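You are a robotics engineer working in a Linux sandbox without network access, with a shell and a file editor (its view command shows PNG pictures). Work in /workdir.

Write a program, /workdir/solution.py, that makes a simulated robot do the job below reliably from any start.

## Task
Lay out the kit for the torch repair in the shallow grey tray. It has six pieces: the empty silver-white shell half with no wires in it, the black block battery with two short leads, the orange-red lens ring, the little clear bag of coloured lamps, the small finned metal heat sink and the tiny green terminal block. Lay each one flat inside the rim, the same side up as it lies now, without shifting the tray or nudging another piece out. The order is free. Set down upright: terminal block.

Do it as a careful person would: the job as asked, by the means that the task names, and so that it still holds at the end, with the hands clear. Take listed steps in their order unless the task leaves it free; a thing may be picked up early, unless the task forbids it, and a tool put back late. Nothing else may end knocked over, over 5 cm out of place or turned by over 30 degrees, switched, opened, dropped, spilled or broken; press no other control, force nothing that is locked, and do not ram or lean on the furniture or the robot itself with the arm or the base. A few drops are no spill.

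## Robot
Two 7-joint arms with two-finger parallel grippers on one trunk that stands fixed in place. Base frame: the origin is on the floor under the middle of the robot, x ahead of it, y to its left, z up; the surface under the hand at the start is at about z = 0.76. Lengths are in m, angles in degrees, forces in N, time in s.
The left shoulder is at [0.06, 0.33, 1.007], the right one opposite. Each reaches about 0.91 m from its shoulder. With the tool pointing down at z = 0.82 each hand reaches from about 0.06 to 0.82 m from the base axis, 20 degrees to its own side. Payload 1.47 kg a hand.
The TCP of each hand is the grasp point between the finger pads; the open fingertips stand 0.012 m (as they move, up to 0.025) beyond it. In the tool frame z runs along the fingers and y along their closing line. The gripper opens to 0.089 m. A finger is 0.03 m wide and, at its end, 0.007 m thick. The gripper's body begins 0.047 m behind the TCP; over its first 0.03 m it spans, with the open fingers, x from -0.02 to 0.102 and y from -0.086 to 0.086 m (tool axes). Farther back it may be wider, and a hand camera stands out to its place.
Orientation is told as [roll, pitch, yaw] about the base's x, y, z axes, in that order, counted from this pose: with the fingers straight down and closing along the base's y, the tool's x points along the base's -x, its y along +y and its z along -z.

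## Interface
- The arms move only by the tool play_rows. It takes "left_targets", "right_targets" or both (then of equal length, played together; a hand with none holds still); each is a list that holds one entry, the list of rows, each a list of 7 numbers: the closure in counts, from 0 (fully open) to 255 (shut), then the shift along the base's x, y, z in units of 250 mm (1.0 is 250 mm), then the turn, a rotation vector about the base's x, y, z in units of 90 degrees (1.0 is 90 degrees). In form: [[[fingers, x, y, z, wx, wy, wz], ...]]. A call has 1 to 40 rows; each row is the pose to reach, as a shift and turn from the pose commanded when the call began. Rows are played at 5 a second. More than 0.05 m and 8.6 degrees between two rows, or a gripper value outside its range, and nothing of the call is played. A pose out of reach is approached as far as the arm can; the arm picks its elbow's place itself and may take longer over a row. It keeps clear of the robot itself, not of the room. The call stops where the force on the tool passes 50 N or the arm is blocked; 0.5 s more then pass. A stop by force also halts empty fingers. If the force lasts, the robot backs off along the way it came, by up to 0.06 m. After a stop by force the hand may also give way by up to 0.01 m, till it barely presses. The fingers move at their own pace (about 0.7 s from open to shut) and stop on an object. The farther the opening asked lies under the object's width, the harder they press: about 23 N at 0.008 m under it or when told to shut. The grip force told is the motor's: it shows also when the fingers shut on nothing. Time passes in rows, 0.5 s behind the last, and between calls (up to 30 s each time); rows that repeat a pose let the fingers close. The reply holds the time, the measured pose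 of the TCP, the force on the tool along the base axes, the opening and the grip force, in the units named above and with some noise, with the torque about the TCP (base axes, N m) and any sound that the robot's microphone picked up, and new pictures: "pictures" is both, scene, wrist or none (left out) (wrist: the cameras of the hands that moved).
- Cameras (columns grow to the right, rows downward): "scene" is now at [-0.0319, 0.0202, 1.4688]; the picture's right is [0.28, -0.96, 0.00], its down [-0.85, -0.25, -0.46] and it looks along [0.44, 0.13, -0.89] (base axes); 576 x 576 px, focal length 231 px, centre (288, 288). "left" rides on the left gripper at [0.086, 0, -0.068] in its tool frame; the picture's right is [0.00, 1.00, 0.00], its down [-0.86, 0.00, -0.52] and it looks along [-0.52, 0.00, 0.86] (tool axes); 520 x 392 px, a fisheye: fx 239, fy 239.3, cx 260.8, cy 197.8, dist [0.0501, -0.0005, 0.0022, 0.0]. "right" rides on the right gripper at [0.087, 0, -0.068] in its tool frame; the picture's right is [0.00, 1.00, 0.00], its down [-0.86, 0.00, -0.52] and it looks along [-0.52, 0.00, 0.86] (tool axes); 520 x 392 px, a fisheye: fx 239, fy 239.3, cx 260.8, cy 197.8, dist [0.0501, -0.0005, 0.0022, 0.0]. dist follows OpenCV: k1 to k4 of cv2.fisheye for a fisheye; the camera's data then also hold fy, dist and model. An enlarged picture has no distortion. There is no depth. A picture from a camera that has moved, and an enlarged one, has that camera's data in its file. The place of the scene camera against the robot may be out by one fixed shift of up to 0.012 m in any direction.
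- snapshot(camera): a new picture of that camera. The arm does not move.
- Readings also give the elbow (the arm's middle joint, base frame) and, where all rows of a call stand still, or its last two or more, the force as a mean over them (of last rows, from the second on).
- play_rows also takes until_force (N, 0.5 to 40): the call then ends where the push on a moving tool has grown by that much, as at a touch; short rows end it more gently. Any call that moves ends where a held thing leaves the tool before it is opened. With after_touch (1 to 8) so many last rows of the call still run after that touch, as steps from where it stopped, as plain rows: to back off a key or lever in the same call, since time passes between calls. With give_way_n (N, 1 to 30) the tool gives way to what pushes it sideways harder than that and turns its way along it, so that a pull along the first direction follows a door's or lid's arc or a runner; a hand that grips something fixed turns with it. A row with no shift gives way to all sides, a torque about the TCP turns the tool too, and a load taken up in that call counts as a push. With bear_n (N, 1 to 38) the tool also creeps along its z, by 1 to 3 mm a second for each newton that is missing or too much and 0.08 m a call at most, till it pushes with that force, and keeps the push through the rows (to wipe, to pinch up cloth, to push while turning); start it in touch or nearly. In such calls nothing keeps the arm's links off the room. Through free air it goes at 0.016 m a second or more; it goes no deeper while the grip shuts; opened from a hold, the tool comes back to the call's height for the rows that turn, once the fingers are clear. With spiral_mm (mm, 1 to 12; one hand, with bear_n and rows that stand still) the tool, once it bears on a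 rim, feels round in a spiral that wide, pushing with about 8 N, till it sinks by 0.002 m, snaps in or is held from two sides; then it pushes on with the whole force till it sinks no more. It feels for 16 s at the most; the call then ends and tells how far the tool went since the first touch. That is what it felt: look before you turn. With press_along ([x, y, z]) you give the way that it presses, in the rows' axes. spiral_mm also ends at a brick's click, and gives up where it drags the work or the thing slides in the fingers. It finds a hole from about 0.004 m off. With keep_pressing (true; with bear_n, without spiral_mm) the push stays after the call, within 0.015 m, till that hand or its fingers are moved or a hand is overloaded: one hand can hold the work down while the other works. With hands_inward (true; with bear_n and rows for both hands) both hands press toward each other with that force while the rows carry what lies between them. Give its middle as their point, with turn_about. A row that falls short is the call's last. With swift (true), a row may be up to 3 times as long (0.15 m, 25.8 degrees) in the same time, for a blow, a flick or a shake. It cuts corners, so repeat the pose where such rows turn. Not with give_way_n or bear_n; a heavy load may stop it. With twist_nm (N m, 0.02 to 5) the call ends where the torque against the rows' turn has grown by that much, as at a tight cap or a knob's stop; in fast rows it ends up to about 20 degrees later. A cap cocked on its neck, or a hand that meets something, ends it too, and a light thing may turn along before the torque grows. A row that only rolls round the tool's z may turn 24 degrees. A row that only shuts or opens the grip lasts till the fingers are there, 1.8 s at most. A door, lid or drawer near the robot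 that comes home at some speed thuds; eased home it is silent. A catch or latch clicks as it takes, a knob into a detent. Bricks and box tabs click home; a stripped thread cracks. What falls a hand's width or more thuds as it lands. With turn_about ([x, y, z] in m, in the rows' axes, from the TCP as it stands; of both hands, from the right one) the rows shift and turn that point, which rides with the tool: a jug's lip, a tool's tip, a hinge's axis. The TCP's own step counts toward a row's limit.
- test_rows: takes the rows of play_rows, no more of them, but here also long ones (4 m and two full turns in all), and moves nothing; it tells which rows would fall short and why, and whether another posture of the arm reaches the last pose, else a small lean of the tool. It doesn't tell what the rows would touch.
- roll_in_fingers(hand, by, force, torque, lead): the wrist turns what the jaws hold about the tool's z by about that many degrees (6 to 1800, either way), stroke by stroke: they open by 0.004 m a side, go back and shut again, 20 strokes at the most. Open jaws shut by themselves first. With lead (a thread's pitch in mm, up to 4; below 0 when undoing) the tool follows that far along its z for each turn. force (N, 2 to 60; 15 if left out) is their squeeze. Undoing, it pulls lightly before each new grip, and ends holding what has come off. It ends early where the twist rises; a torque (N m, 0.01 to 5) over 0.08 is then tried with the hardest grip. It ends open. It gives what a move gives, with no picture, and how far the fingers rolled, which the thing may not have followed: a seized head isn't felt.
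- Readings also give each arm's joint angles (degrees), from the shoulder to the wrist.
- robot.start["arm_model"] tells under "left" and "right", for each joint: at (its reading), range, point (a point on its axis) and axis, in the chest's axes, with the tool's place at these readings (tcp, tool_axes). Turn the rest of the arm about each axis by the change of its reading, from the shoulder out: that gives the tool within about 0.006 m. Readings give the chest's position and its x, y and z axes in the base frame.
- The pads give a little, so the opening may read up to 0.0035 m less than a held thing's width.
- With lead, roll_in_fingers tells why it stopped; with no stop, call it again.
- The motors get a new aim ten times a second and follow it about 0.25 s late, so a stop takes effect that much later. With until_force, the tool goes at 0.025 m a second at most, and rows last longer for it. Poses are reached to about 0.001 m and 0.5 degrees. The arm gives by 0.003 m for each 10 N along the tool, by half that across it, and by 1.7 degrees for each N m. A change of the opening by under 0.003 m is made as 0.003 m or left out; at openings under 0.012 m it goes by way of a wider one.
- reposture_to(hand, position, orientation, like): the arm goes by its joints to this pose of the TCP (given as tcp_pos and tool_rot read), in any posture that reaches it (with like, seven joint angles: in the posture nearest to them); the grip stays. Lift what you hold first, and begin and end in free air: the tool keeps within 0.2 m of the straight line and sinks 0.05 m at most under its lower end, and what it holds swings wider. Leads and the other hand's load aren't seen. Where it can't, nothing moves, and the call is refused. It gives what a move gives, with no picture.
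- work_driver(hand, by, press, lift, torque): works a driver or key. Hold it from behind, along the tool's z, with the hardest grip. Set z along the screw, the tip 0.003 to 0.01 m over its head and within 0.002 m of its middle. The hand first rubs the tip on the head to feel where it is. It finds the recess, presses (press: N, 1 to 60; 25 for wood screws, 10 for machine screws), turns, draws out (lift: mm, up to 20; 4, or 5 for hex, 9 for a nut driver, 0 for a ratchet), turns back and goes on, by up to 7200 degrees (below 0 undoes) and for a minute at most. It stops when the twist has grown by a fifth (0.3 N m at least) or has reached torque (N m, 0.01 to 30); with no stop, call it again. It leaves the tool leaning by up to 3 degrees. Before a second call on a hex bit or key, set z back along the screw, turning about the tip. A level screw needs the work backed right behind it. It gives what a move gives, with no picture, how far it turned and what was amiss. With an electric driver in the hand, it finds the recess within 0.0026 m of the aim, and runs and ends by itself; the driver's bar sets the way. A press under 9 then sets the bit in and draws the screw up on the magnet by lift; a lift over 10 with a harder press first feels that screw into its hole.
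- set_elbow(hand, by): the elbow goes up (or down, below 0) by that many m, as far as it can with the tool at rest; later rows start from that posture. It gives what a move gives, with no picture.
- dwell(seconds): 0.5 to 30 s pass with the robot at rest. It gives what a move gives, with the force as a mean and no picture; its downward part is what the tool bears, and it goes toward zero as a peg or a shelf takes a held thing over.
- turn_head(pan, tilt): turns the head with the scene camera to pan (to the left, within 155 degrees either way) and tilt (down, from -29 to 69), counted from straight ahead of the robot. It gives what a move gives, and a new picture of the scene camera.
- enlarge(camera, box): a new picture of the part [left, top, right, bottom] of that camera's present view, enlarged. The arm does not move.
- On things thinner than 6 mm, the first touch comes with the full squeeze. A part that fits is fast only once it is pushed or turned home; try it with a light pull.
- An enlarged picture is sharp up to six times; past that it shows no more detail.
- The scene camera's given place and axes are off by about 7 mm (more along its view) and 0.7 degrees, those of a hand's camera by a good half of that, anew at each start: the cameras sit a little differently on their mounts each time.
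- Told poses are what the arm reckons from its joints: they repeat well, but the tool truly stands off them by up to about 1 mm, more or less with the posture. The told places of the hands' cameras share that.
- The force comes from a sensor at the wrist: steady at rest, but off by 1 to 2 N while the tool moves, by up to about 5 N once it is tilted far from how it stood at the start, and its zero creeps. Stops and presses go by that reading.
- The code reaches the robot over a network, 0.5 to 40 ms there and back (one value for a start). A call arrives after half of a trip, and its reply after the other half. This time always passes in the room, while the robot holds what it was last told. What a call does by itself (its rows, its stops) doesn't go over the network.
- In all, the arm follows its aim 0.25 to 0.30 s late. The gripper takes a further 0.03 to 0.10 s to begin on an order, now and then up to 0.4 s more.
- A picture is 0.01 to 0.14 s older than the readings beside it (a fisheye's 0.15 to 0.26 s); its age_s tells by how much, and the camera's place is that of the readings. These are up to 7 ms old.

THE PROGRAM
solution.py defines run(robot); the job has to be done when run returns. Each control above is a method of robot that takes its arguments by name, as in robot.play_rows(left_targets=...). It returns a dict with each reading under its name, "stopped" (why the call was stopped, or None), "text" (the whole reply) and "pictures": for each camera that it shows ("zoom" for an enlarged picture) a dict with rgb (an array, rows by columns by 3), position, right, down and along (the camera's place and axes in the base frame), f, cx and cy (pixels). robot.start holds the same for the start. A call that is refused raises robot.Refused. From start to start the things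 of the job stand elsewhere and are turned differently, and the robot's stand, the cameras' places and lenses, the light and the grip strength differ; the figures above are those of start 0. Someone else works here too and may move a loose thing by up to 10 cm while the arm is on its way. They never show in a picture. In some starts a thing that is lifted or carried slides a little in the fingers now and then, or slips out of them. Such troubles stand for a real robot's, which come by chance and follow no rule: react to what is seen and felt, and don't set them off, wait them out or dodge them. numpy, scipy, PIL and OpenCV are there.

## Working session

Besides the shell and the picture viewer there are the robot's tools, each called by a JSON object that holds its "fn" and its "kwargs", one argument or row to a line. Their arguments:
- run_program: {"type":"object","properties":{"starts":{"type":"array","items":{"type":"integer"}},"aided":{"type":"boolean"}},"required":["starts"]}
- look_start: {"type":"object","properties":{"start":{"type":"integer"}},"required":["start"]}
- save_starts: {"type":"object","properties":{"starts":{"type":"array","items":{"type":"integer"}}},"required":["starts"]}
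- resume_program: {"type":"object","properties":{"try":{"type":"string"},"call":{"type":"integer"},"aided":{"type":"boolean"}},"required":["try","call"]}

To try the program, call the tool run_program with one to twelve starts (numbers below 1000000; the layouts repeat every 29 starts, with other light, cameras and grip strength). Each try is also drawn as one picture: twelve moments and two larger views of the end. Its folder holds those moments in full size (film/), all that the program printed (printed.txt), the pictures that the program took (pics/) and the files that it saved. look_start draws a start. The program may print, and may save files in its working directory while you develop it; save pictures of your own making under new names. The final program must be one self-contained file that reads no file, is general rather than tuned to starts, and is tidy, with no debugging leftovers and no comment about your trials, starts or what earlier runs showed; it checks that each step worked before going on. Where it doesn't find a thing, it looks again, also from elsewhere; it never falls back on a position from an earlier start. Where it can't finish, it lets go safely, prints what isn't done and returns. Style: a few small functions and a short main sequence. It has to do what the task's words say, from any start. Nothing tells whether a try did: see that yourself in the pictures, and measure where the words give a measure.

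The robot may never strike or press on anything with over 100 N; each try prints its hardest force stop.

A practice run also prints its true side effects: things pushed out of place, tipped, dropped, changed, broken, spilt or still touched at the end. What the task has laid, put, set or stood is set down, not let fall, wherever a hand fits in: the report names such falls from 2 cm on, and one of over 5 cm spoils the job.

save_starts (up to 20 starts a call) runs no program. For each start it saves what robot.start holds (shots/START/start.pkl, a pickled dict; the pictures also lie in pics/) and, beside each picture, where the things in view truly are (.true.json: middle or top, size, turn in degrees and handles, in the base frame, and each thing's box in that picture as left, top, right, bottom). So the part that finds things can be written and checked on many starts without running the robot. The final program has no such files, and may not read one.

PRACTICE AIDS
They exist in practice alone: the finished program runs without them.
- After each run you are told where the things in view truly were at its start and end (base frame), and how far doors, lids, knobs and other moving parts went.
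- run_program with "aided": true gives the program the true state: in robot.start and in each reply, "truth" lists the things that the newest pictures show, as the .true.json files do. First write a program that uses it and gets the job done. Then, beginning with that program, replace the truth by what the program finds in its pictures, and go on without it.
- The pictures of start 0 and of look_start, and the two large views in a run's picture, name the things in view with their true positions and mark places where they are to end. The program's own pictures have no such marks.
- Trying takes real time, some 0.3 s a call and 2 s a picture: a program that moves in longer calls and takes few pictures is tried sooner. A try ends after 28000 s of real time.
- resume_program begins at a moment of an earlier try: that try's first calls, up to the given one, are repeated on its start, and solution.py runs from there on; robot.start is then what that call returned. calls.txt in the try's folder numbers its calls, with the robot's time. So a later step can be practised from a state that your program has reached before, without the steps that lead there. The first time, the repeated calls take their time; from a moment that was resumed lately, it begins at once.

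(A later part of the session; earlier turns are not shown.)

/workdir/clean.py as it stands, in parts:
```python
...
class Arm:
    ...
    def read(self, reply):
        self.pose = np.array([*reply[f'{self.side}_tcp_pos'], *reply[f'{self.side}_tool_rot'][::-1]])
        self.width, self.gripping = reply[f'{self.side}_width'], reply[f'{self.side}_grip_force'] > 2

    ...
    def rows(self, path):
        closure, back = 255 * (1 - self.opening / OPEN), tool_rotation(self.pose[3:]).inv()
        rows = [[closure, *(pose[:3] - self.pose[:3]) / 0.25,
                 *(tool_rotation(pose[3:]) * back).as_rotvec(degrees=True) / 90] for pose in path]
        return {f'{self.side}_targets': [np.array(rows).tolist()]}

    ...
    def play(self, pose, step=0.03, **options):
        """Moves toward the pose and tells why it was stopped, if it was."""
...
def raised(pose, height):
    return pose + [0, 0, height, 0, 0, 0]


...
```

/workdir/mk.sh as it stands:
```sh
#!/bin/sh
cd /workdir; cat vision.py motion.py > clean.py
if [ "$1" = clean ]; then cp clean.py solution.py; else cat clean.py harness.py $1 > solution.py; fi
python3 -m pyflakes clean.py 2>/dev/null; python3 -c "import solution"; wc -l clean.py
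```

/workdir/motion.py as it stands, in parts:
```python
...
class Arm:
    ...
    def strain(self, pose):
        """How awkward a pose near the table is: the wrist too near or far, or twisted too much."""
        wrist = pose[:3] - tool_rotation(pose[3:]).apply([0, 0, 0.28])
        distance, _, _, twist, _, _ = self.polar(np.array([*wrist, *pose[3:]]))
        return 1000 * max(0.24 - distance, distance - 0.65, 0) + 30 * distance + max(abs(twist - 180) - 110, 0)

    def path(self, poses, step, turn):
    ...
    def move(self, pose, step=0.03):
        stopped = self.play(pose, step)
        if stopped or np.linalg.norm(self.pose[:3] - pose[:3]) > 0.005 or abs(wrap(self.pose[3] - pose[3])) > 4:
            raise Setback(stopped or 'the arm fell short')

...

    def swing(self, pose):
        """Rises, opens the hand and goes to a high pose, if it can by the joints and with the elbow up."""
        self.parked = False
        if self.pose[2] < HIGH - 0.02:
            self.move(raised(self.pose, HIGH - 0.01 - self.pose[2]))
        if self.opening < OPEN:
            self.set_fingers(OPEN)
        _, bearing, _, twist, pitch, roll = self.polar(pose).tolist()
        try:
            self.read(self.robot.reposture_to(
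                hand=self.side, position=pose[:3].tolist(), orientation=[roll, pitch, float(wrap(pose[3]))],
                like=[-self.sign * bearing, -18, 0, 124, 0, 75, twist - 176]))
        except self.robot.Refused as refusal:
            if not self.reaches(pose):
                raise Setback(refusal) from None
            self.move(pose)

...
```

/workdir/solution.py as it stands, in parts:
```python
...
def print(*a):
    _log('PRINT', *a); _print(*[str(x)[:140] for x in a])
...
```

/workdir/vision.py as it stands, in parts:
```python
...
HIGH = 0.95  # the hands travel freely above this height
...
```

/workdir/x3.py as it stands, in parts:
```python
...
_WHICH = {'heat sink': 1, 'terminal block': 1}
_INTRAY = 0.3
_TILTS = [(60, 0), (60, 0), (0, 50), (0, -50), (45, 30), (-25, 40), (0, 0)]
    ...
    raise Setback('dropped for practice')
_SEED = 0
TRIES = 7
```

{"fn": "run_program", "kwargs": {
  "starts": [25,27,28],
  "aided": true
}}

```text
start 25: the program ran to its end; ended at 419 s after 320 calls; force stops 0; side effects: none; picture: runs/021_start25/film.png
truly, at the start (base frame, m): lens ring middle [0.78, 0.087, 0.765], turned -90.0 degrees; parts tray top [0.344, 0.121, 0.764], turned 95.0 degrees; upper torch shell middle [0.317, 0.336, 0.771], turned 122.0 degrees; torch battery middle [0.326, -0.17, 0.77], turned 72.0 degrees; small parts bag middle [0.462, -0.287, 0.766], turned -94.0 degrees; used heat sink middle [0.465, -0.239, 0.766], turned 56.0 degrees; terminal block middle [0.285, -0.11, 0.766], turned 32.0 degrees; block battery middle [0.555, -0.229, 0.768], turned 82.0 degrees; parts tray middle [0.344, 0.121, 0.772], turned 95.0 degrees; glass fuse middle [0.556, -0.31, 0.763], turned -75.0 degrees; stylus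 middle [0.57, -0.051, 0.764], turned 75.0 degrees; red probe middle [0.612, -0.266, 0.765], turned 90.0 degrees; circuit board middle [0.655, -0.145, 0.767], turned -84.0 degrees; black probe middle [0.662, -0.266, 0.766], turned 90.0 degrees; torch reflector middle [0.661, 0.093, 0.777], turned -58.0 degrees; volume knob middle [0.608, 0.364, 0.771], turned to 70.0 degrees (shut 0.0, open 270.0)
truly, at the end (base frame, m): lens ring middle [0.377, 0.12, 0.769], turned -95.0 degrees; parts tray top [0.344, 0.121, 0.764], turned 95.0 degrees; upper torch shell middle [0.335, 0.174, 0.775], turned -174.0 degrees; torch battery middle [0.332, 0.076, 0.774], turned 5.0 degrees; small parts bag middle [0.308, 0.116, 0.77], turned -85.0 degrees; used heat sink middle [0.363, 0.052, 0.77], turned -175.0 degrees; terminal block middle [0.399, 0.065, 0.77], turned 5.0 degrees; torch tail cap middle [0.62, 0.57, 0.844], turned -90.0 degrees; pocket torch switch middle [0.605, 0.57, 0.802], slid to -0.0 (shut 0.0, open 0.006); pocket torch middle [0.62, 0.57, 0.798], turned -90.0 degrees; red probe lead middle [0.607, -0.448, 0.766]; screw jar lid middle [0.71, -0.77, 0.979], turned -90.0 degrees
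truly, parts that move: volume knob turns from 0 (shut) to 270 (open) degrees: 70 at the start, 70 to 70 on the way, 70 at the end; pocket torch switch slides from 0 (shut) to 6 (open) mm: -0 at the start, -0 to -0 on the way, -0 at the end; red clip jaw turns from 0 (shut) to 14 (open) degrees: -0 at the start, -0 to -0 on the way, -0 at the end; bass knob turns from -135 (shut) to 135 (open) degrees: -0 at the start, -0 to -0 on the way, -0 at the end; treble knob turns from -135 (shut) to 135 (open) degrees: 50 at the start, 50 to 50 on the way, 50 at the end; phone power button slides from 0 (shut) to 0 (open) mm: -0 at the start, -0 to -0 on the way, -0 at the end; torch slide switch slides from 0 (shut) to 4 (open) mm: 0 at the start, 0 to 0 on the way, 0 at the end; multimeter dial turns from -60 (shut) to 60 (open) degrees: -60 at the start, -60 to -60 on the way, -60 at the end
Setback with the heat sink: the heat sink is not where it was expected
Setback with the heat sink: dropped for practice
Setback with the terminal block: dropped for practice
All six pieces lie in the tray.

start 27: the program ran to its end; ended at 360 s after 320 calls; force stops 0; side effects: used heat sink tipped; picture: runs/021_start27/film.png
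truly, at the start (base frame, m): lens ring middle [0.73, 0.037, 0.765], turned -90.0 degrees; parts tray top [0.327, 0.024, 0.764], turned -180.0 degrees; upper torch shell middle [0.261, 0.267, 0.771], turned -153.0 degrees; torch battery middle [0.44, -0.149, 0.77], turned 59.0 degrees; small parts bag middle [0.442, -0.344, 0.766], turned 12.0 degrees; used heat sink middle [0.237, -0.249, 0.766], turned -128.0 degrees; terminal block middle [0.454, -0.289, 0.766], turned 82.0 degrees; block battery middle [0.505, -0.279, 0.768], turned 82.0 degrees; phone middle [0.601, 0.236, 0.764], turned -78.0 degrees; red probe middle [0.562, -0.316, 0.765], turned 90.0 degrees; volume knob middle [0.558, 0.314, 0.771], turned to 70.0 degrees (shut 0.0, open 270.0); circuit board middle [0.605, -0.195, 0.767], turned -84.0 degrees; glass fuse middle [0.506, -0.36, 0.763], turned -75.0 degrees; red clip jaw middle [0.63, 0.121, 0.767], turned to -0.0 degrees (shut 0.0, open 14.0); bass knob middle [0.554, 0.333, 0.771], turned to -0.0 degrees (shut -135.0, open 135.0); stylus middle [0.52, -0.101, 0.764], turned 75.0 degrees
truly, at the end (base frame, m): lens ring middle [0.73, 0.037, 0.765], turned -90.0 degrees; parts tray top [0.327, 0.024, 0.764], turned -180.0 degrees; upper torch shell middle [0.261, 0.267, 0.771], turned -153.0 degrees; torch battery middle [0.44, -0.149, 0.77], turned 59.0 degrees; small parts bag middle [0.442, -0.344, 0.766], turned 12.0 degrees; used heat sink middle [0.24, -0.248, 0.771], turned -44.0 degrees; terminal block middle [0.454, -0.289, 0.766], turned 82.0 degrees; block battery middle [0.505, -0.279, 0.768], turned 82.0 degrees; parts tray middle [0.327, 0.024, 0.772], turned -180.0 degrees; glass fuse middle [0.506, -0.36, 0.763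], turned -75.0 degrees; stylus middle [0.52, -0.101, 0.764], turned 75.0 degrees; red probe middle [0.562, -0.316, 0.765], turned 90.0 degrees; circuit board middle [0.605, -0.195, 0.767], turned -84.0 degrees; black probe middle [0.612, -0.316, 0.766], turned 90.0 degrees; red probe lead middle [0.557, -0.498, 0.766]; screw jar lid middle [0.66, -0.82, 0.979], turned -90.0 degrees
truly, parts that move: volume knob turns from 0 (shut) to 270 (open) degrees: 70 at the start, 70 to 70 on the way, 70 at the end; red clip jaw turns from 0 (shut) to 14 (open) degrees: -0 at the start, -0 to -0 on the way, -0 at the end; bass knob turns from -135 (shut) to 135 (open) degrees: -0 at the start, -0 to -0 on the way, -0 at the end; pocket torch switch slides from 0 (shut) to 6 (open) mm: -0 at the start, -0 to -0 on the way, -0 at the end; cell tester sliding contact slides from 0 (shut) to 12 (open) mm: 0 at the start, 0 to 0 on the way, 0 at the end; phone power button slides from 0 (shut) to 0 (open) mm: -0 at the start, -0 to -0 on the way, -0 at the end
Setback with the heat sink: dropped for practice
Setback with the heat sink: the arm fell short
Setback with the heat sink: the arm fell short
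Setback with the heat sink: the arm fell short
Setback with the heat sink: the arm fell short
Setback with the heat sink: the arm fell short
Setback with the lens ring: the arm fell short
Setback with the lens ring: the arm fell short
Setback with the lens ring: the arm fell short
Setback with the lens ring: the arm fell short
Setback with the lens ring: the arm fell short
Setback with the lens ring: the arm fell short
Setback with the lens ring: the arm fell short
Setback with the battery: the arm fell short
Setback with the battery: the arm fell short
Setback with the battery: the arm fell short
Setback with the battery: the arm fell short
Setback with the battery: the arm fell short
Setback with the battery: the arm fell short
Setback with the battery: the arm fell short
Setback with the bag of lamps: the arm fell short
Setback with the bag of lamps: the arm fell short
Setback with the bag of lamps: the arm fell short
Setback with the bag of lamps: the arm fell short
Setback with the bag of lamps: the arm fell short
Setback with the bag of lamps: the arm fell short
Setback with the bag of lamps: the arm fell short
Setback with the shell half: the arm fell short
Setback with the shell half: the arm fell short
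Setback with the shell half: the arm fell short
Setback with the shell half: the arm fell short
Setback with the shell half: the arm fell short
Setback with the shell half: the arm fell short
Setback with the shell half: the arm fell short
Setback with the terminal block: the arm fell short
Setback with the terminal block: the arm fell short
Setback with the terminal block: the arm fell short
Setback with the terminal block: the arm fell short
Setback with the terminal block: the arm fell short
Setback with the terminal block: the arm fell short
Setback with the terminal block: the arm fell short
Not laid in the tray: heat sink, lens ring, battery, bag of lamps, shell half, terminal block.

start 28: the program ran to its end; ended at 813 s after 520 calls; force stops 0; side effects: terminal block tipped; picture: runs/021_start28/film.png
truly, at the start (base frame, m): lens ring middle [0.73, 0.087, 0.765], turned -90.0 degrees; parts tray top [0.416, 0.138, 0.764], turned -83.0 degrees; upper torch shell middle [0.362, 0.46, 0.771], turned 2.0 degrees; torch battery middle [0.264, -0.068, 0.77], turned 42.0 degrees; small parts bag middle [0.385, -0.136, 0.766], turned 59.0 degrees; used heat sink middle [0.423, -0.291, 0.766], turned -144.0 degrees; terminal block middle [0.389, -0.032, 0.766], turned -9.0 degrees; stylus middle [0.52, -0.05, 0.764], turned 75.0 degrees; block battery middle [0.505, -0.229, 0.768], turned 82.0 degrees; circuit board middle [0.605, -0.145, 0.767], turned -84.0 degrees; red probe middle [0.562, -0.266, 0.765], turned 90.0 degrees; glass fuse middle [0.506, -0.31, 0.763], turned -75.0 degrees; parts tray middle [0.416, 0.138, 0.772], turned -83.0 degrees; black probe middle [0.612, -0.266, 0.766], turned 90.0 degrees; torch reflector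 middle [0.611, 0.093, 0.777], turned -58.0 degrees; volume knob middle [0.558, 0.364, 0.771], turned to 70.0 degrees (shut 0.0, open 270.0)
truly, at the end (base frame, m): lens ring middle [0.45, 0.137, 0.769], turned -82.0 degrees; parts tray top [0.416, 0.138, 0.764], turned -83.0 degrees; upper torch shell middle [0.404, 0.194, 0.775], turned 6.0 degrees; torch battery middle [0.405, 0.092, 0.774], turned 7.0 degrees; small parts bag middle [0.379, 0.131, 0.77], turned 97.0 degrees; used heat sink middle [0.437, 0.066, 0.77], turned 7.0 degrees; terminal block middle [0.434, 0.196, 0.77], turned 1.0 degrees; torch tail cap middle [0.57, 0.57, 0.844], turned -90.0 degrees; pocket torch middle [0.57, 0.57, 0.798], turned -90.0 degrees; screw jar lid middle [0.66, -0.77, 0.979], turned -90.0 degrees; red probe lead middle [0.558, -0.448, 0.766]; screw jar middle [0.66, -0.77, 0.939], turned -90.0 degrees; cell tester middle [0.61, 0.705, 0.776], turned -90.0 degrees; bass knob middle [0.554, 0.383, 0.771], turned to -0.0 degrees (shut -135.0, open 135.0); volume knob middle [0.558, 0.364, 0.771], turned to 70.0 degrees (shut 0.0, open 270.0); rechargeable cell middle [0.555, 0.842, 0.771], turned -91.0 degrees
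truly, parts that move: volume knob turns from 0 (shut) to 270 (open) degrees: 70 at the start, 70 to 70 on the way, 70 at the end; pocket torch switch slides from 0 (shut) to 6 (open) mm: -0 at the start, -0 to -0 on the way, -0 at the end; cell tester sliding contact slides from 0 (shut) to 12 (open) mm: 0 at the start, 0 to 0 on the way, 0 at the end; treble knob turns from -135 (shut) to 135 (open) degrees: 50 at the start, 50 to 50 on the way, 50 at the end; bass knob turns from -135 (shut) to 135 (open) degrees: -0 at the start, -0 to -0 on the way, -0 at the end; red clip jaw turns from 0 (shut) to 14 (open) degrees: -0 at the start, -0 to -0 on the way, -0 at the end; torch slide switch slides from 0 (shut) to 4 (open) mm: 0 at the start, 0 to 0 on the way, 0 at the end; phone power button slides from 0 (shut) to 0 (open) mm: -0 at the start, -0 to -0 on the way, -0 at the end
Setback with the heat sink: dropped for practice
Setback with the terminal block: dropped for practice
Setback with the terminal block: there is no room for the fingers
Setback with the terminal block: there is no room for the fingers
Setback with the terminal block: there is no room for the fingers
Setback with the terminal block: there is no room for the fingers
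Setback with the terminal block: there is no room for the fingers
Setback with the terminal block: there is no room for the fingers
Not laid in the tray: terminal block.
```

```bash
cd /workdir && awk '/DROP/{f=1} f' runs/021_start27/log.txt | awk '/PLAN/{f=1} f' | head -30 | cut -c1-260; grep -E "DROP|LIES" runs/021_start28/log.txt | cut -c1-170 | head -6
```

```text
   PLAN heat sink 30 right [  0.389  -0.02  246.   ] [  0.236  -0.249 142.603] (-10, 0, -10, 12, 90)
85 play r 5  [0.3768, -0.0151, 0.822] [-0.2, -9.8, -24.1] 0.0888 0.1 [-0.4, -0.4, -0.2] [53, 8, -5, 135, -15, 35, -96] 132.0 
86 play r 1  [0.3768, -0.0151, 0.8222] [-0.1, -9.9, -24.1] 0.0207 0.1 [-0.3, -0.3, -0.3] [53, 8, -5, 135, -15, 35, -96] 133.7 
87 play r 1 F [0.3743, -0.0128, 0.8222] [-0.1, -9.9, -24.1] 0.0207 0.1 [-0.4, -0.1, -0.3] [53, 8, -5, 135, -15, 35, -95] 134.4 
88 play r 9 F [0.3744, -0.0125, 0.7912] [0.0, -10.1, -23.8] 0.0207 0.1 [-0.4, -0.3, 0.3] [53, 12, -5, 136, -17, 30, -93] 136.9 stopped in row 9 (right hand): the force on the tool changed by as much as was asked; the 
89 play r 1  [0.3745, -0.0125, 0.7912] [0.0, -10.1, -23.8] 0.0207 0.1 [-0.4, -0.4, -0.1] [53, 12, -5, 136, -18, 30, -93] 137.6 
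90 play r 1  [0.3746, -0.0138, 0.7915] [0.0, -10.1, -23.9] 0.0132 18.6 [-0.3, -0.4, 0.0] [53, 12, -5, 136, -18, 30, -93] 138.6 
91 play r 4  [0.3748, -0.0124, 0.8277] [0.0, -10.1, -23.9] 0.0132 18.0 [-0.3, -0.3, -0.4] [52, 7, -4, 135, -16, 36, -95] 139.9 
92 play r 14  [0.2455, -0.2363, 0.8281] [0.1, -10.0, -127.5] 0.0132 18.2 [-0.1, -0.3, -0.4] [37, -34, -8, 170, -10, 53, -15] 143.2 
93 play r 12 F [0.2462, -0.2363, 0.7875] [0.1, -10.0, -127.3] 0.0132 18.8 [-0.3, -0.8, 0.9] [36, -24, -8, 173, -11, 41, -14] 146.3 stopped in row 12 (right hand): the force on the tool changed by as much as was asked; the
94 play r 1  [0.2462, -0.2362, 0.7876] [0.1, -10.0, -127.3] 0.0199 0.0 [0.0, -0.4, 0.1] [36, -24, -8, 173, -11, 41, -14] 147.2 
95 play r 4  [0.2456, -0.2364, 0.828] [0.1, -9.9, -127.3] 0.0199 0.0 [-0.1, 0.0, 0.1] [36, -34, -7, 170, -10, 53, -15] 148.6 
96 play r 4  [0.246, -0.2366, 0.9395] [0.1, -9.9, -127.3] 0.0199 0.1 [-0.6, -0.6, -0.4] [37, -46, -5, 158, -7, 78, -17] 150.0 
97 play r 1  [0.2459, -0.2362, 0.9396] [0.1, -10.0, -127.3] 0.0888 0.1 [-0.4, -0.3, -0.3] [37, -46, -5, 158, -7, 78, -17] 151.3 
98 repo r 0  [0.327, 0.0226, 0.9523] [-0.2, 0.0, -127.2] 0.0888 0.0 [-0.2, -0.4, -0.4] [51, -4, 2, 124, 0, 60, 0] 153.6 
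   LOC pic34 tray 0.025 need 0.57 [('0.87', [2.0, -0.4, 0.6])] 0.2s
== FETCH heat sink tray [  0.3272   0.0234 180.    ] err [ 0.2 -0.6  0. ]
102 repo r 0  [0.2436, -0.2397, 0.9525] [0.0, 0.1, 146.2] 0.0888 0.0 [-0.5, -0.4, -0.2] [25, -59, 1, 162, 1, 76, 59] 157.5 
   LOC pic36 heat sink 0.115 need 0.20 [('0.24', [-1.0, 0.8, -1.9]), ('0.20', [-95.0, 54.5, 73.3]), ('0.19', [-142.9, 10.7, 9.7])] 0.7s
106 repo r 0  [0.2359, -0.249, 0.9524] [0.0, 0.1, -155.3] 0.0888 0.1 [-0.3, -0.1, -0.1] [24, -62, 0, 163, 0, 78, 0] 161.1 
107 play r 22 F [0.2359, -0.2491, 0.8667] [0.0, 0.1, -155.4] 0.0888 0.1 [-0.4, -0.2, -0.1] [24, -58, 0, 176, 0, 62, 0] 166.0 
108 play r 12 F [0.2356, -0.2492, 0.8197] [0.0, -0.3, -155.4] 0.0888 0.0 [-0.4, -0.2, -0.1] [19, -50, 10, 181, 10, 49, -6] 169.0 
112 play r 5  [0.2354, -0.2493, 0.9406] [0.0, 0.0, -155.4] 0.0888 0.0 [-0.3, -0.2, -0.3] [16, -62, 7, 165, 6, 77, -6] 171.5 
113 repo r 0  [0.2359, -0.2492, 0.952] [0.1, 0.2, -35.5] 0.0888 0.1 [-0.4, -0.3, -0.5] [26, -62, -2, 163, -1, 78, -119] 174.4 
114 play r 22 F [0.2358, -0.2494, 0.864] [0.0, 0.2, -35.6] 0.0888 0.2 [-0.4, -0.1, -0.4] [26, -58, -2, 176, -2, 61, -118] 179.3 
115 play r 11 F [0.2356, -0.2488, 0.8204] [-0.1, -0.2, -35.3] 0.0888 0.0 [-0.1, -0.3, -0.3] [35, -51, -15, 181, -16, 50, -110] 182.1 
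119 play r 4  [0.2359, -0.2485, 0.9405] [0.1, -0.3, -35.2] 0.0888 0.0 [-0.2, -0.3, -0.6] [38, -63, -11, 165, -10, 78, -109] 184.4 
120 repo r 0  [0.2359, -0.249, 0.9521] [0.0, 0.1, 84.5] 0.0888 0.0 [-0.3, -0.2, -0.5] [22, -62, 2, 163, 2, 78, 119] 189.6 
121 play r 22 F [0.2359, -0.2494, 0.8639] [0.0, 0.1, 84.5] 0.0888 0.1 [-0.3, -0.3, -0.2] [23, -58, 2, 176, 2, 61, 118] 194.5 
122 play r 11 F [0.2362, -0.2488, 0.8205] [0.0, -0.1, 84.6] 0.0888 0.0 [0.0, 0.0, -0.3] [14, -51, 16, 181, 17, 50, 109] 197.2 
   DROP heat sink (45, 30) lands [12. 26.] in tray [144. -17.] tilt 0 [0.76, 0.773]
   LIES pic32 heat sink 3 fit 0.13 [13. 20. 22.] tipped truth 0 [0.76, 0.773] spot off [-47.  67.] err [-45.  67.] yaw 108.0 73.0
   LIES pic38 heat sink 3 fit 0.16 [20 22 13] up truth 0 [0.76, 0.773] spot off [-45.  76.] err [-57.  91.] yaw 12.0 73.0
   LIES pic44 heat sink 3 fit 0.35 [13. 20. 22.] tipped truth 0 [0.76, 0.773] spot off [-84.  24.] err [-89.  23.] yaw 186.0 73.0
   LIES pic50 heat sink 3 fit 0.15 [13. 20. 22.] tipped truth 0 [0.76, 0.773] spot off [-63.  70.] err [-60.  71.] yaw 102.0 73.0
   LIES pic71 heat sink 3 fit 0.87 [20 22 13] up truth 0 [0.76, 0.773] spot off [-0. -1.] err [-1. -1.] yaw 342.0 73.0
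```

```bash
cd /workdir && awk '/^122 play/{f=1} f' runs/021_start27/log.txt | head -32 | cut -c1-250; grep -E "DROP|LIES" runs/021_start28/log.txt | cut -c1-170 | sed -n 7,9p; awk '/DROP/{f=1} f' runs/021_start28/log.txt | grep LOC | head -5 | cut -c1-200
```

```text
122 play r 11 F [0.2362, -0.2488, 0.8205] [0.0, -0.1, 84.6] 0.0888 0.0 [0.0, 0.0, -0.3] [14, -51, 16, 181, 17, 50, 109] 197.2 
   LIES pic42 heat sink 3 fit 0.68 [13. 20. 22.] tipped truth 90 [0.76, 0.782] spot off [-1. -0.] err [-0.  0.] yaw 144.0 -38.0
126 play r 4  [0.2354, -0.2495, 0.9397] [-0.1, -0.3, 84.5] 0.0888 0.0 [-0.2, -0.1, -0.7] [10, -64, 12, 165, 11, 78, 109] 202.8 
127 repo r 0  [0.3012, -0.5973, 1.0499] [0.1, 0.1, -150.0] 0.0888 0.1 [-0.4, 0.0, -0.4] [-45, -23, -3, 126, -1, 77, -77] 207.1 
128 repo l 0  [0.2446, -0.2539, 0.952] [0.0, -0.2, 144.2] 0.0888 0.0 [0.0, -0.1, 0.0] [72, 29, 1, 80, 0, 71, 37] 211.4 
   PLAN heat sink 30 left [  0.237  -0.249 144.   ] [  0.236  -0.249 472.603] (0, 0, 60, 9, 0)
130 play l 5  [0.2428, -0.2542, 0.8205] [-0.1, 0.3, 143.6] 0.0888 0.1 [0.2, 0.2, -0.1] [71, 36, 2, 91, -2, 53, 37] 213.7 
131 play l 1  [0.2428, -0.2542, 0.8206] [-0.1, 0.3, 143.6] 0.0344 0.0 [0.1, 0.0, 0.0] [71, 36, 2, 91, -2, 53, 37] 214.8 
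132 play l 2 F [0.2442, -0.2548, 0.8153] [0.2, 0.0, 144.1] 0.0344 0.1 [0.3, 0.0, 0.2] [71, 37, 2, 91, -1, 52, 37] 215.7 
133 play l 9 F [0.2437, -0.254, 0.7846] [0.2, -0.1, 144.1] 0.0344 0.1 [-0.2, 0.3, 0.9] [71, 40, 2, 92, -2, 49, 38] 218.2 stopped in row 9 (left hand): the force on the tool changed by as much as was asked; the c
134 play l 1  [0.244, -0.2539, 0.7855] [-0.6, 0.0, 144.1] 0.0344 0.0 [0.0, 0.0, 0.2] [71, 40, 2, 91, -2, 49, 38] 218.9 
135 play l 1  [0.2441, -0.2541, 0.7856] [-0.5, 0.0, 144.1] 0.0199 27.7 [0.0, -0.1, 0.1] [71, 40, 2, 91, -2, 49, 38] 220.6 
136 play l 4  [0.2437, -0.2544, 0.8252] [0.1, -0.1, 144.1] 0.0199 28.1 [0.0, 0.1, -0.2] [71, 36, 2, 90, -1, 54, 38] 222.0 
137 play l 10  [0.2403, -0.2488, 0.8257] [0.2, 15.3, 135.8] 0.0199 27.6 [-0.1, -0.1, 0.0] [76, 28, -2, 108, -13, 31, 40] 223.1 
PRINT Setback with the heat sink: the arm fell short
138 play l 18 F [0.24, -0.2496, 0.7891] [0.2, 15.3, 135.8] 0.0199 28.4 [-0.4, 0.0, 0.0] [76, 32, -2, 109, -14, 27, 42] 225.9 stopped in row 12 (left hand): the force on the tool changed by as much as was asked; the 
139 play l 1  [0.24, -0.2484, 0.7892] [0.2, 15.4, 135.9] 0.0272 0.1 [-0.2, 0.0, 0.1] [76, 32, -2, 109, -14, 26, 42] 226.8 
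140 play l 4  [0.2409, -0.2482, 0.8286] [0.2, 15.4, 135.8] 0.0272 0.1 [0.0, 0.2, -0.2] [113, 36, -43, 108, 28, 34, 13] 229.0 
== FETCH heat sink tray [  0.3272   0.0234 180.    ] err [ 0.2 -0.6  0. ]
141 play l 4  [0.2406, -0.2486, 0.8294] [0.2, 15.4, 135.8] 0.0272 0.0 [0.0, -0.2, -0.1] [113, 36, -43, 108, 28, 34, 13] 229.7 
142 play l 4  [0.2406, -0.2485, 0.8292] [0.2, 15.4, 135.8] 0.0272 0.0 [-0.2, 0.1, 0.0] [113, 36, -43, 108, 28, 34, 13] 230.4 
143 play l 4  [0.2406, -0.2485, 0.8293] [0.2, 15.4, 135.8] 0.0272 0.0 [0.1, 0.2, 0.0] [113, 36, -43, 108, 28, 34, 13] 231.2 
144 play l 4  [0.2406, -0.2485, 0.8292] [0.2, 15.4, 135.8] 0.0272 0.0 [0.0, 0.0, 0.0] [113, 36, -43, 108, 28, 34, 13] 231.9 
145 play l 4  [0.2406, -0.2485, 0.8292] [0.2, 15.4, 135.8] 0.0272 0.1 [-0.2, 0.0, -0.1] [113, 36, -43, 108, 28, 34, 13] 232.6 
146 play l 4  [0.2406, -0.2485, 0.8293] [0.2, 15.4, 135.8] 0.0272 0.0 [-0.1, -0.1, 0.0] [113, 36, -43, 108, 28, 34, 13] 233.3 
PRINT Setback with the heat sink: the arm fell short
147 play l 1  [0.2406, -0.2485, 0.8293] [0.2, 15.4, 135.8] 0.0344 0.2 [0.0, 0.1, 0.0] [113, 36, -43, 108, 28, 34, 13] 234.2 
148 play l 4  [0.2406, -0.2485, 0.8293] [0.2, 15.4, 135.8] 0.0344 0.1 [0.1, 0.1, 0.1] [113, 36, -43, 108, 28, 34, 13] 234.9 
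== FETCH heat sink tray [  0.3272   0.0234 180.    ] err [ 0.2 -0.6  0. ]
149 play l 4  [0.2406, -0.2485, 0.8293] [0.2, 15.4, 135.8] 0.0344 0.1 [0.0, 0.1, 0.2] [113, 36, -43, 108, 28, 34, 13] 235.7 
150 play l 4  [0.2406, -0.2485, 0.8292] [0.2, 15.4, 135.8] 0.0344 0.0 [-0.1, 0.1, -0.1] [113, 36, -43, 108, 28, 34, 13] 236.4 
151 play l 4  [0.2406, -0.2485, 0.8293] [0.2, 15.4, 135.8] 0.0344 0.0 [-0.1, 0.1, 0.2] [113, 36, -43, 108, 28, 34, 13] 237.1 
   DROP terminal block (60, 0) lands [20. 23.] in tray [-55.  26.] tilt 90 [0.765, 0.775]
   LIES pic124 terminal block 3 fit 0.55 [13. 20. 10.] tipped truth 90 [0.765, 0.775] spot off [-2.  1.] err [-0. -1.] yaw 270.0 1.0
   LIES pic132 terminal block 3 fit 0.55 [13. 20. 10.] tipped truth 90 [0.765, 0.775] spot off [-1. -3.] err [-0. -0.] yaw 270.0 1.0
   LOC pic26 heat sink 0.115 need 0.20 [('0.56', [-1.8, 0.5, 1.9]), ('0.33', [-1.1, -8.6, 3.8]), ('0.30', [17.4, 53.5, -63.6])] 0.6s
   LOC pic52 heat sink 0.115 need 0.40 [('0.24', [-81.6, 155.5, -80.1]), ('0.22', [-77.2, 130.1, -84.0]), ('0.18', [-63.0, 132.8, -80.1])] 0.6s
   LOC pic63 heat sink [0.32 0.55] need 0.36 [('0.51', [37.6, 6.5, -1.1]), ('0.34', [124.4, 9.0, -72.4]), ('0.33', [-35.5, -191.8, 18.9])] 4.8s
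   LOC pic65 heat sink 0.115 need 0.40 [('0.58', [-0.0, 0.8, 2.7]), ('0.31', [87.1, 3.2, -66.6]), ('0.25', [61.0, 82.9, -20.4])] 0.6s
   LOC pic73 heat sink 0.02 need 0.28 [('0.51', [2.1, 2.0, -1.1]), ('0.28', [0.1, -7.8, -8.8]), ('0.27', [2.3, 10.3, -16.5])] 0.2s
```

```bash
cd /workdir && sed -n 136,143p runs/021_start27/calls.txt | cut -c1-150; cp solution.py /tmp/sol_keep.py; cat clean.py > solution.py; cat >> solution.py <<'E'

def run(robot):
    a = Arm.__new__(Arm); a.robot, a.side, a.sign, a.shoulder, a.opening, a.parked = robot, 'left', 1, np.array([.06, .33]), .03, False
    a.read(robot.start); print(a.pose)
    r = robot.play_rows(**a.rows([raised(a.pose, .02)])); print(r['text'][:260].replace('\n', ' ')); a.read(r)
    print(robot.test_rows(**a.rows([raised(a.pose, .02)]))['text'][:400])
    for d in ([.05, 0, .11],):
        print(d, a.play(a.pose + [*d, 0, 0, 0]), a.pose)
    r = robot.set_elbow(hand='left', by=0.2); a.read(r); print(a.pose, r['left_joint angles'])
    print(a.play(raised(a.pose, .05)), a.pose)
    try:
        r = robot.reposture_to(hand='left', position=[.4, .3, 1.0], orientation=[0, 0, 150]); a.read(r); print(a.pose, r['stopped'])
    except robot.Refused as e: print(e)
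E
```

```text
136 222.0 s play_rows
137 223.1 s play_rows
138 225.9 s play_rows
139 226.8 s play_rows
140 229.0 s play_rows
141 229.7 s play_rows
142 230.4 s play_rows
143 231.2 s play_rows
```

{"fn": "resume_program", "kwargs": {
  "try": "021_start27",
  "call": 141
}}

```text
start 27: the program ran to its end; ended at 237 s after 6 calls; force stops 0; side effects: used heat sink tipped; picture: runs/022_start27/film.png
truly, at the start (base frame, m): lens ring middle [0.73, 0.037, 0.765], turned -90.0 degrees; parts tray top [0.327, 0.024, 0.764], turned -180.0 degrees; upper torch shell middle [0.261, 0.267, 0.771], turned -153.0 degrees; torch battery middle [0.44, -0.149, 0.77], turned 59.0 degrees; small parts bag middle [0.442, -0.344, 0.766], turned 12.0 degrees; used heat sink middle [0.237, -0.249, 0.766], turned -128.0 degrees; terminal block middle [0.454, -0.289, 0.766], turned 82.0 degrees; block battery middle [0.505, -0.279, 0.768], turned 82.0 degrees; phone middle [0.601, 0.236, 0.764], turned -78.0 degrees; red probe middle [0.562, -0.316, 0.765], turned 90.0 degrees; volume knob middle [0.558, 0.314, 0.771], turned to 70.0 degrees (shut 0.0, open 270.0); circuit board middle [0.605, -0.195, 0.767], turned -84.0 degrees; glass fuse middle [0.506, -0.36, 0.763], turned -75.0 degrees; red clip jaw middle [0.63, 0.121, 0.767], turned to -0.0 degrees (shut 0.0, open 14.0); bass knob middle [0.554, 0.333, 0.771], turned to -0.0 degrees (shut -135.0, open 135.0); stylus middle [0.52, -0.101, 0.764], turned 75.0 degrees
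truly, at the end (base frame, m): lens ring middle [0.73, 0.037, 0.765], turned -90.0 degrees; parts tray top [0.327, 0.024, 0.764], turned -180.0 degrees; upper torch shell middle [0.261, 0.267, 0.771], turned -153.0 degrees; torch battery middle [0.44, -0.149, 0.77], turned 59.0 degrees; small parts bag middle [0.442, -0.344, 0.766], turned 12.0 degrees; used heat sink middle [0.24, -0.248, 0.771], turned -44.0 degrees; terminal block middle [0.454, -0.289, 0.766], turned 82.0 degrees; bass knob middle [0.554, 0.333, 0.771], turned to -0.0 degrees (shut -135.0, open 135.0); treble knob middle [0.549, 0.352, 0.771], turned to 50.0 degrees (shut -135.0, open 135.0); volume knob middle [0.558, 0.314, 0.771], turned to 70.0 degrees (shut 0.0, open 270.0); amplifier middle [0.607, 0.345, 0.77], turned 102.0 degrees; phone middle [0.601, 0.236, 0.764], turned -78.0 degrees; torch tail cap middle [0.57, 0.52, 0.844], turned -90.0 degrees; pocket torch switch middle [0.555, 0.52, 0.802], slid to -0.0 (shut 0.0, open 0.006); pocket torch middle [0.57, 0.52, 0.798], turned -90.0 degrees; amplifier power plug middle [0.663, 0.381, 0.77], turned 102.0 degrees
truly, parts that move: volume knob turns from 0 (shut) to 270 (open) degrees: 70 at the start, 70 to 70 on the way, 70 at the end; red clip jaw turns from 0 (shut) to 14 (open) degrees: -0 at the start, -0 to -0 on the way, -0 at the end; bass knob turns from -135 (shut) to 135 (open) degrees: -0 at the start, -0 to -0 on the way, -0 at the end; pocket torch switch slides from 0 (shut) to 6 (open) mm: -0 at the start, -0 to -0 on the way, -0 at the end; cell tester sliding contact slides from 0 (shut) to 12 (open) mm: 0 at the start, 0 to 0 on the way, 0 at the end; treble knob turns from -135 (shut) to 135 (open) degrees: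 50 at the start, 50 to 50 on the way, 50 at the end
[  0.2403  -0.2485   0.8295 135.8     15.4      0.2   ]
time_s: 230.9 left_tcp_pos: [0.2403, -0.2484, 0.8294] left_tool_rot: [0.2, 15.4, 135.8] left_contact_force: [-0.2, 0.0, 0.1] left_torque: [0.01, -0.01, 0.0] left_width: 0.0305 left_grip_force: 0.0 left_joint angles: [113.4, 35.9, -42.9, 107.5, 27.5, 34.1, 13.4
left hand would fall short: row 1 (row 1: the arm would meet the other arm; short by 0.02 m and 0.0 degrees; no clear posture reaches the last pose from here; it does with the tool turned by [-15.0, 0.0, -3.0] degrees about the base axes)
[0.05, 0, 0.11] None [  0.2905  -0.2488   0.9388 135.8     15.4      0.2   ]
[  0.2905  -0.2488   0.9386 135.9     15.4      0.2   ] [84.4, 21.7, -16.5, 98.9, -0.5, 46.2, 25.9]
None [  0.2904  -0.2486   0.9882 135.8     15.3      0.2   ]
[ 4.0100e-01  2.9910e-01  1.0008e+00  1.4980e+02 -2.0000e-01 -1.0000e-01] None
```

```bash
cd /workdir && python3 - <<'E'
def sub(s,a,b,n=1):
    assert s.count(a)==n,(a,s.count(a)); return s.replace(a,b)
s=open('motion.py').read()
s=sub(s,'''        """How awkward a pose near the table is: the wrist too near or far, or twisted too much."""
''','''        """How awkward a pose near the table is: the wrist too near the body or too far, or twisted too much."""
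''')
s=sub(s,'''        return 1000 * max(0.24 - distance, distance - 0.65, 0) + 30 * distance + max(abs(twist - 180) - 110, 0)
''','''        cramped = max(0.24 - distance, 0.21 - np.linalg.norm(wrist[:2] - self.shoulder * [1, -1]), 0.22 - wrist[0])
        return 1000 * max(cramped, distance - 0.65, 0) + 30 * distance + max(abs(twist - 180) - 110, 0)
''')
s=sub(s,'''        if self.pose[2] < HIGH - 0.02:
            self.move(raised(self.pose, HIGH - 0.01 - self.pose[2]))
''','''        if self.pose[2] < HIGH - 0.02:
            self.rise()
''')
s=sub(s,'''    def swing(self, pose):
''','''    def rise(self):
        """Goes straight up or, where the robot's own body is in the way, up and forward."""
        above = raised(self.pose, HIGH - 0.01 - self.pose[2])
        try:
            self.move(above)
        except Setback:
            self.move(above + [0.05, 0, 0, 0, 0, 0])

    def swing(self, pose):
''')
open('motion.py','w').write(s)
s=open('x3.py').read()
s=sub(s,"_SEED = 0","_SEED = 0")
s=sub(s,"_INTRAY = 0.3","_INTRAY = 0.3")
open('x3.py','w').write(s)
E
./mk.sh x3.py
```

```text
720 clean.py
```

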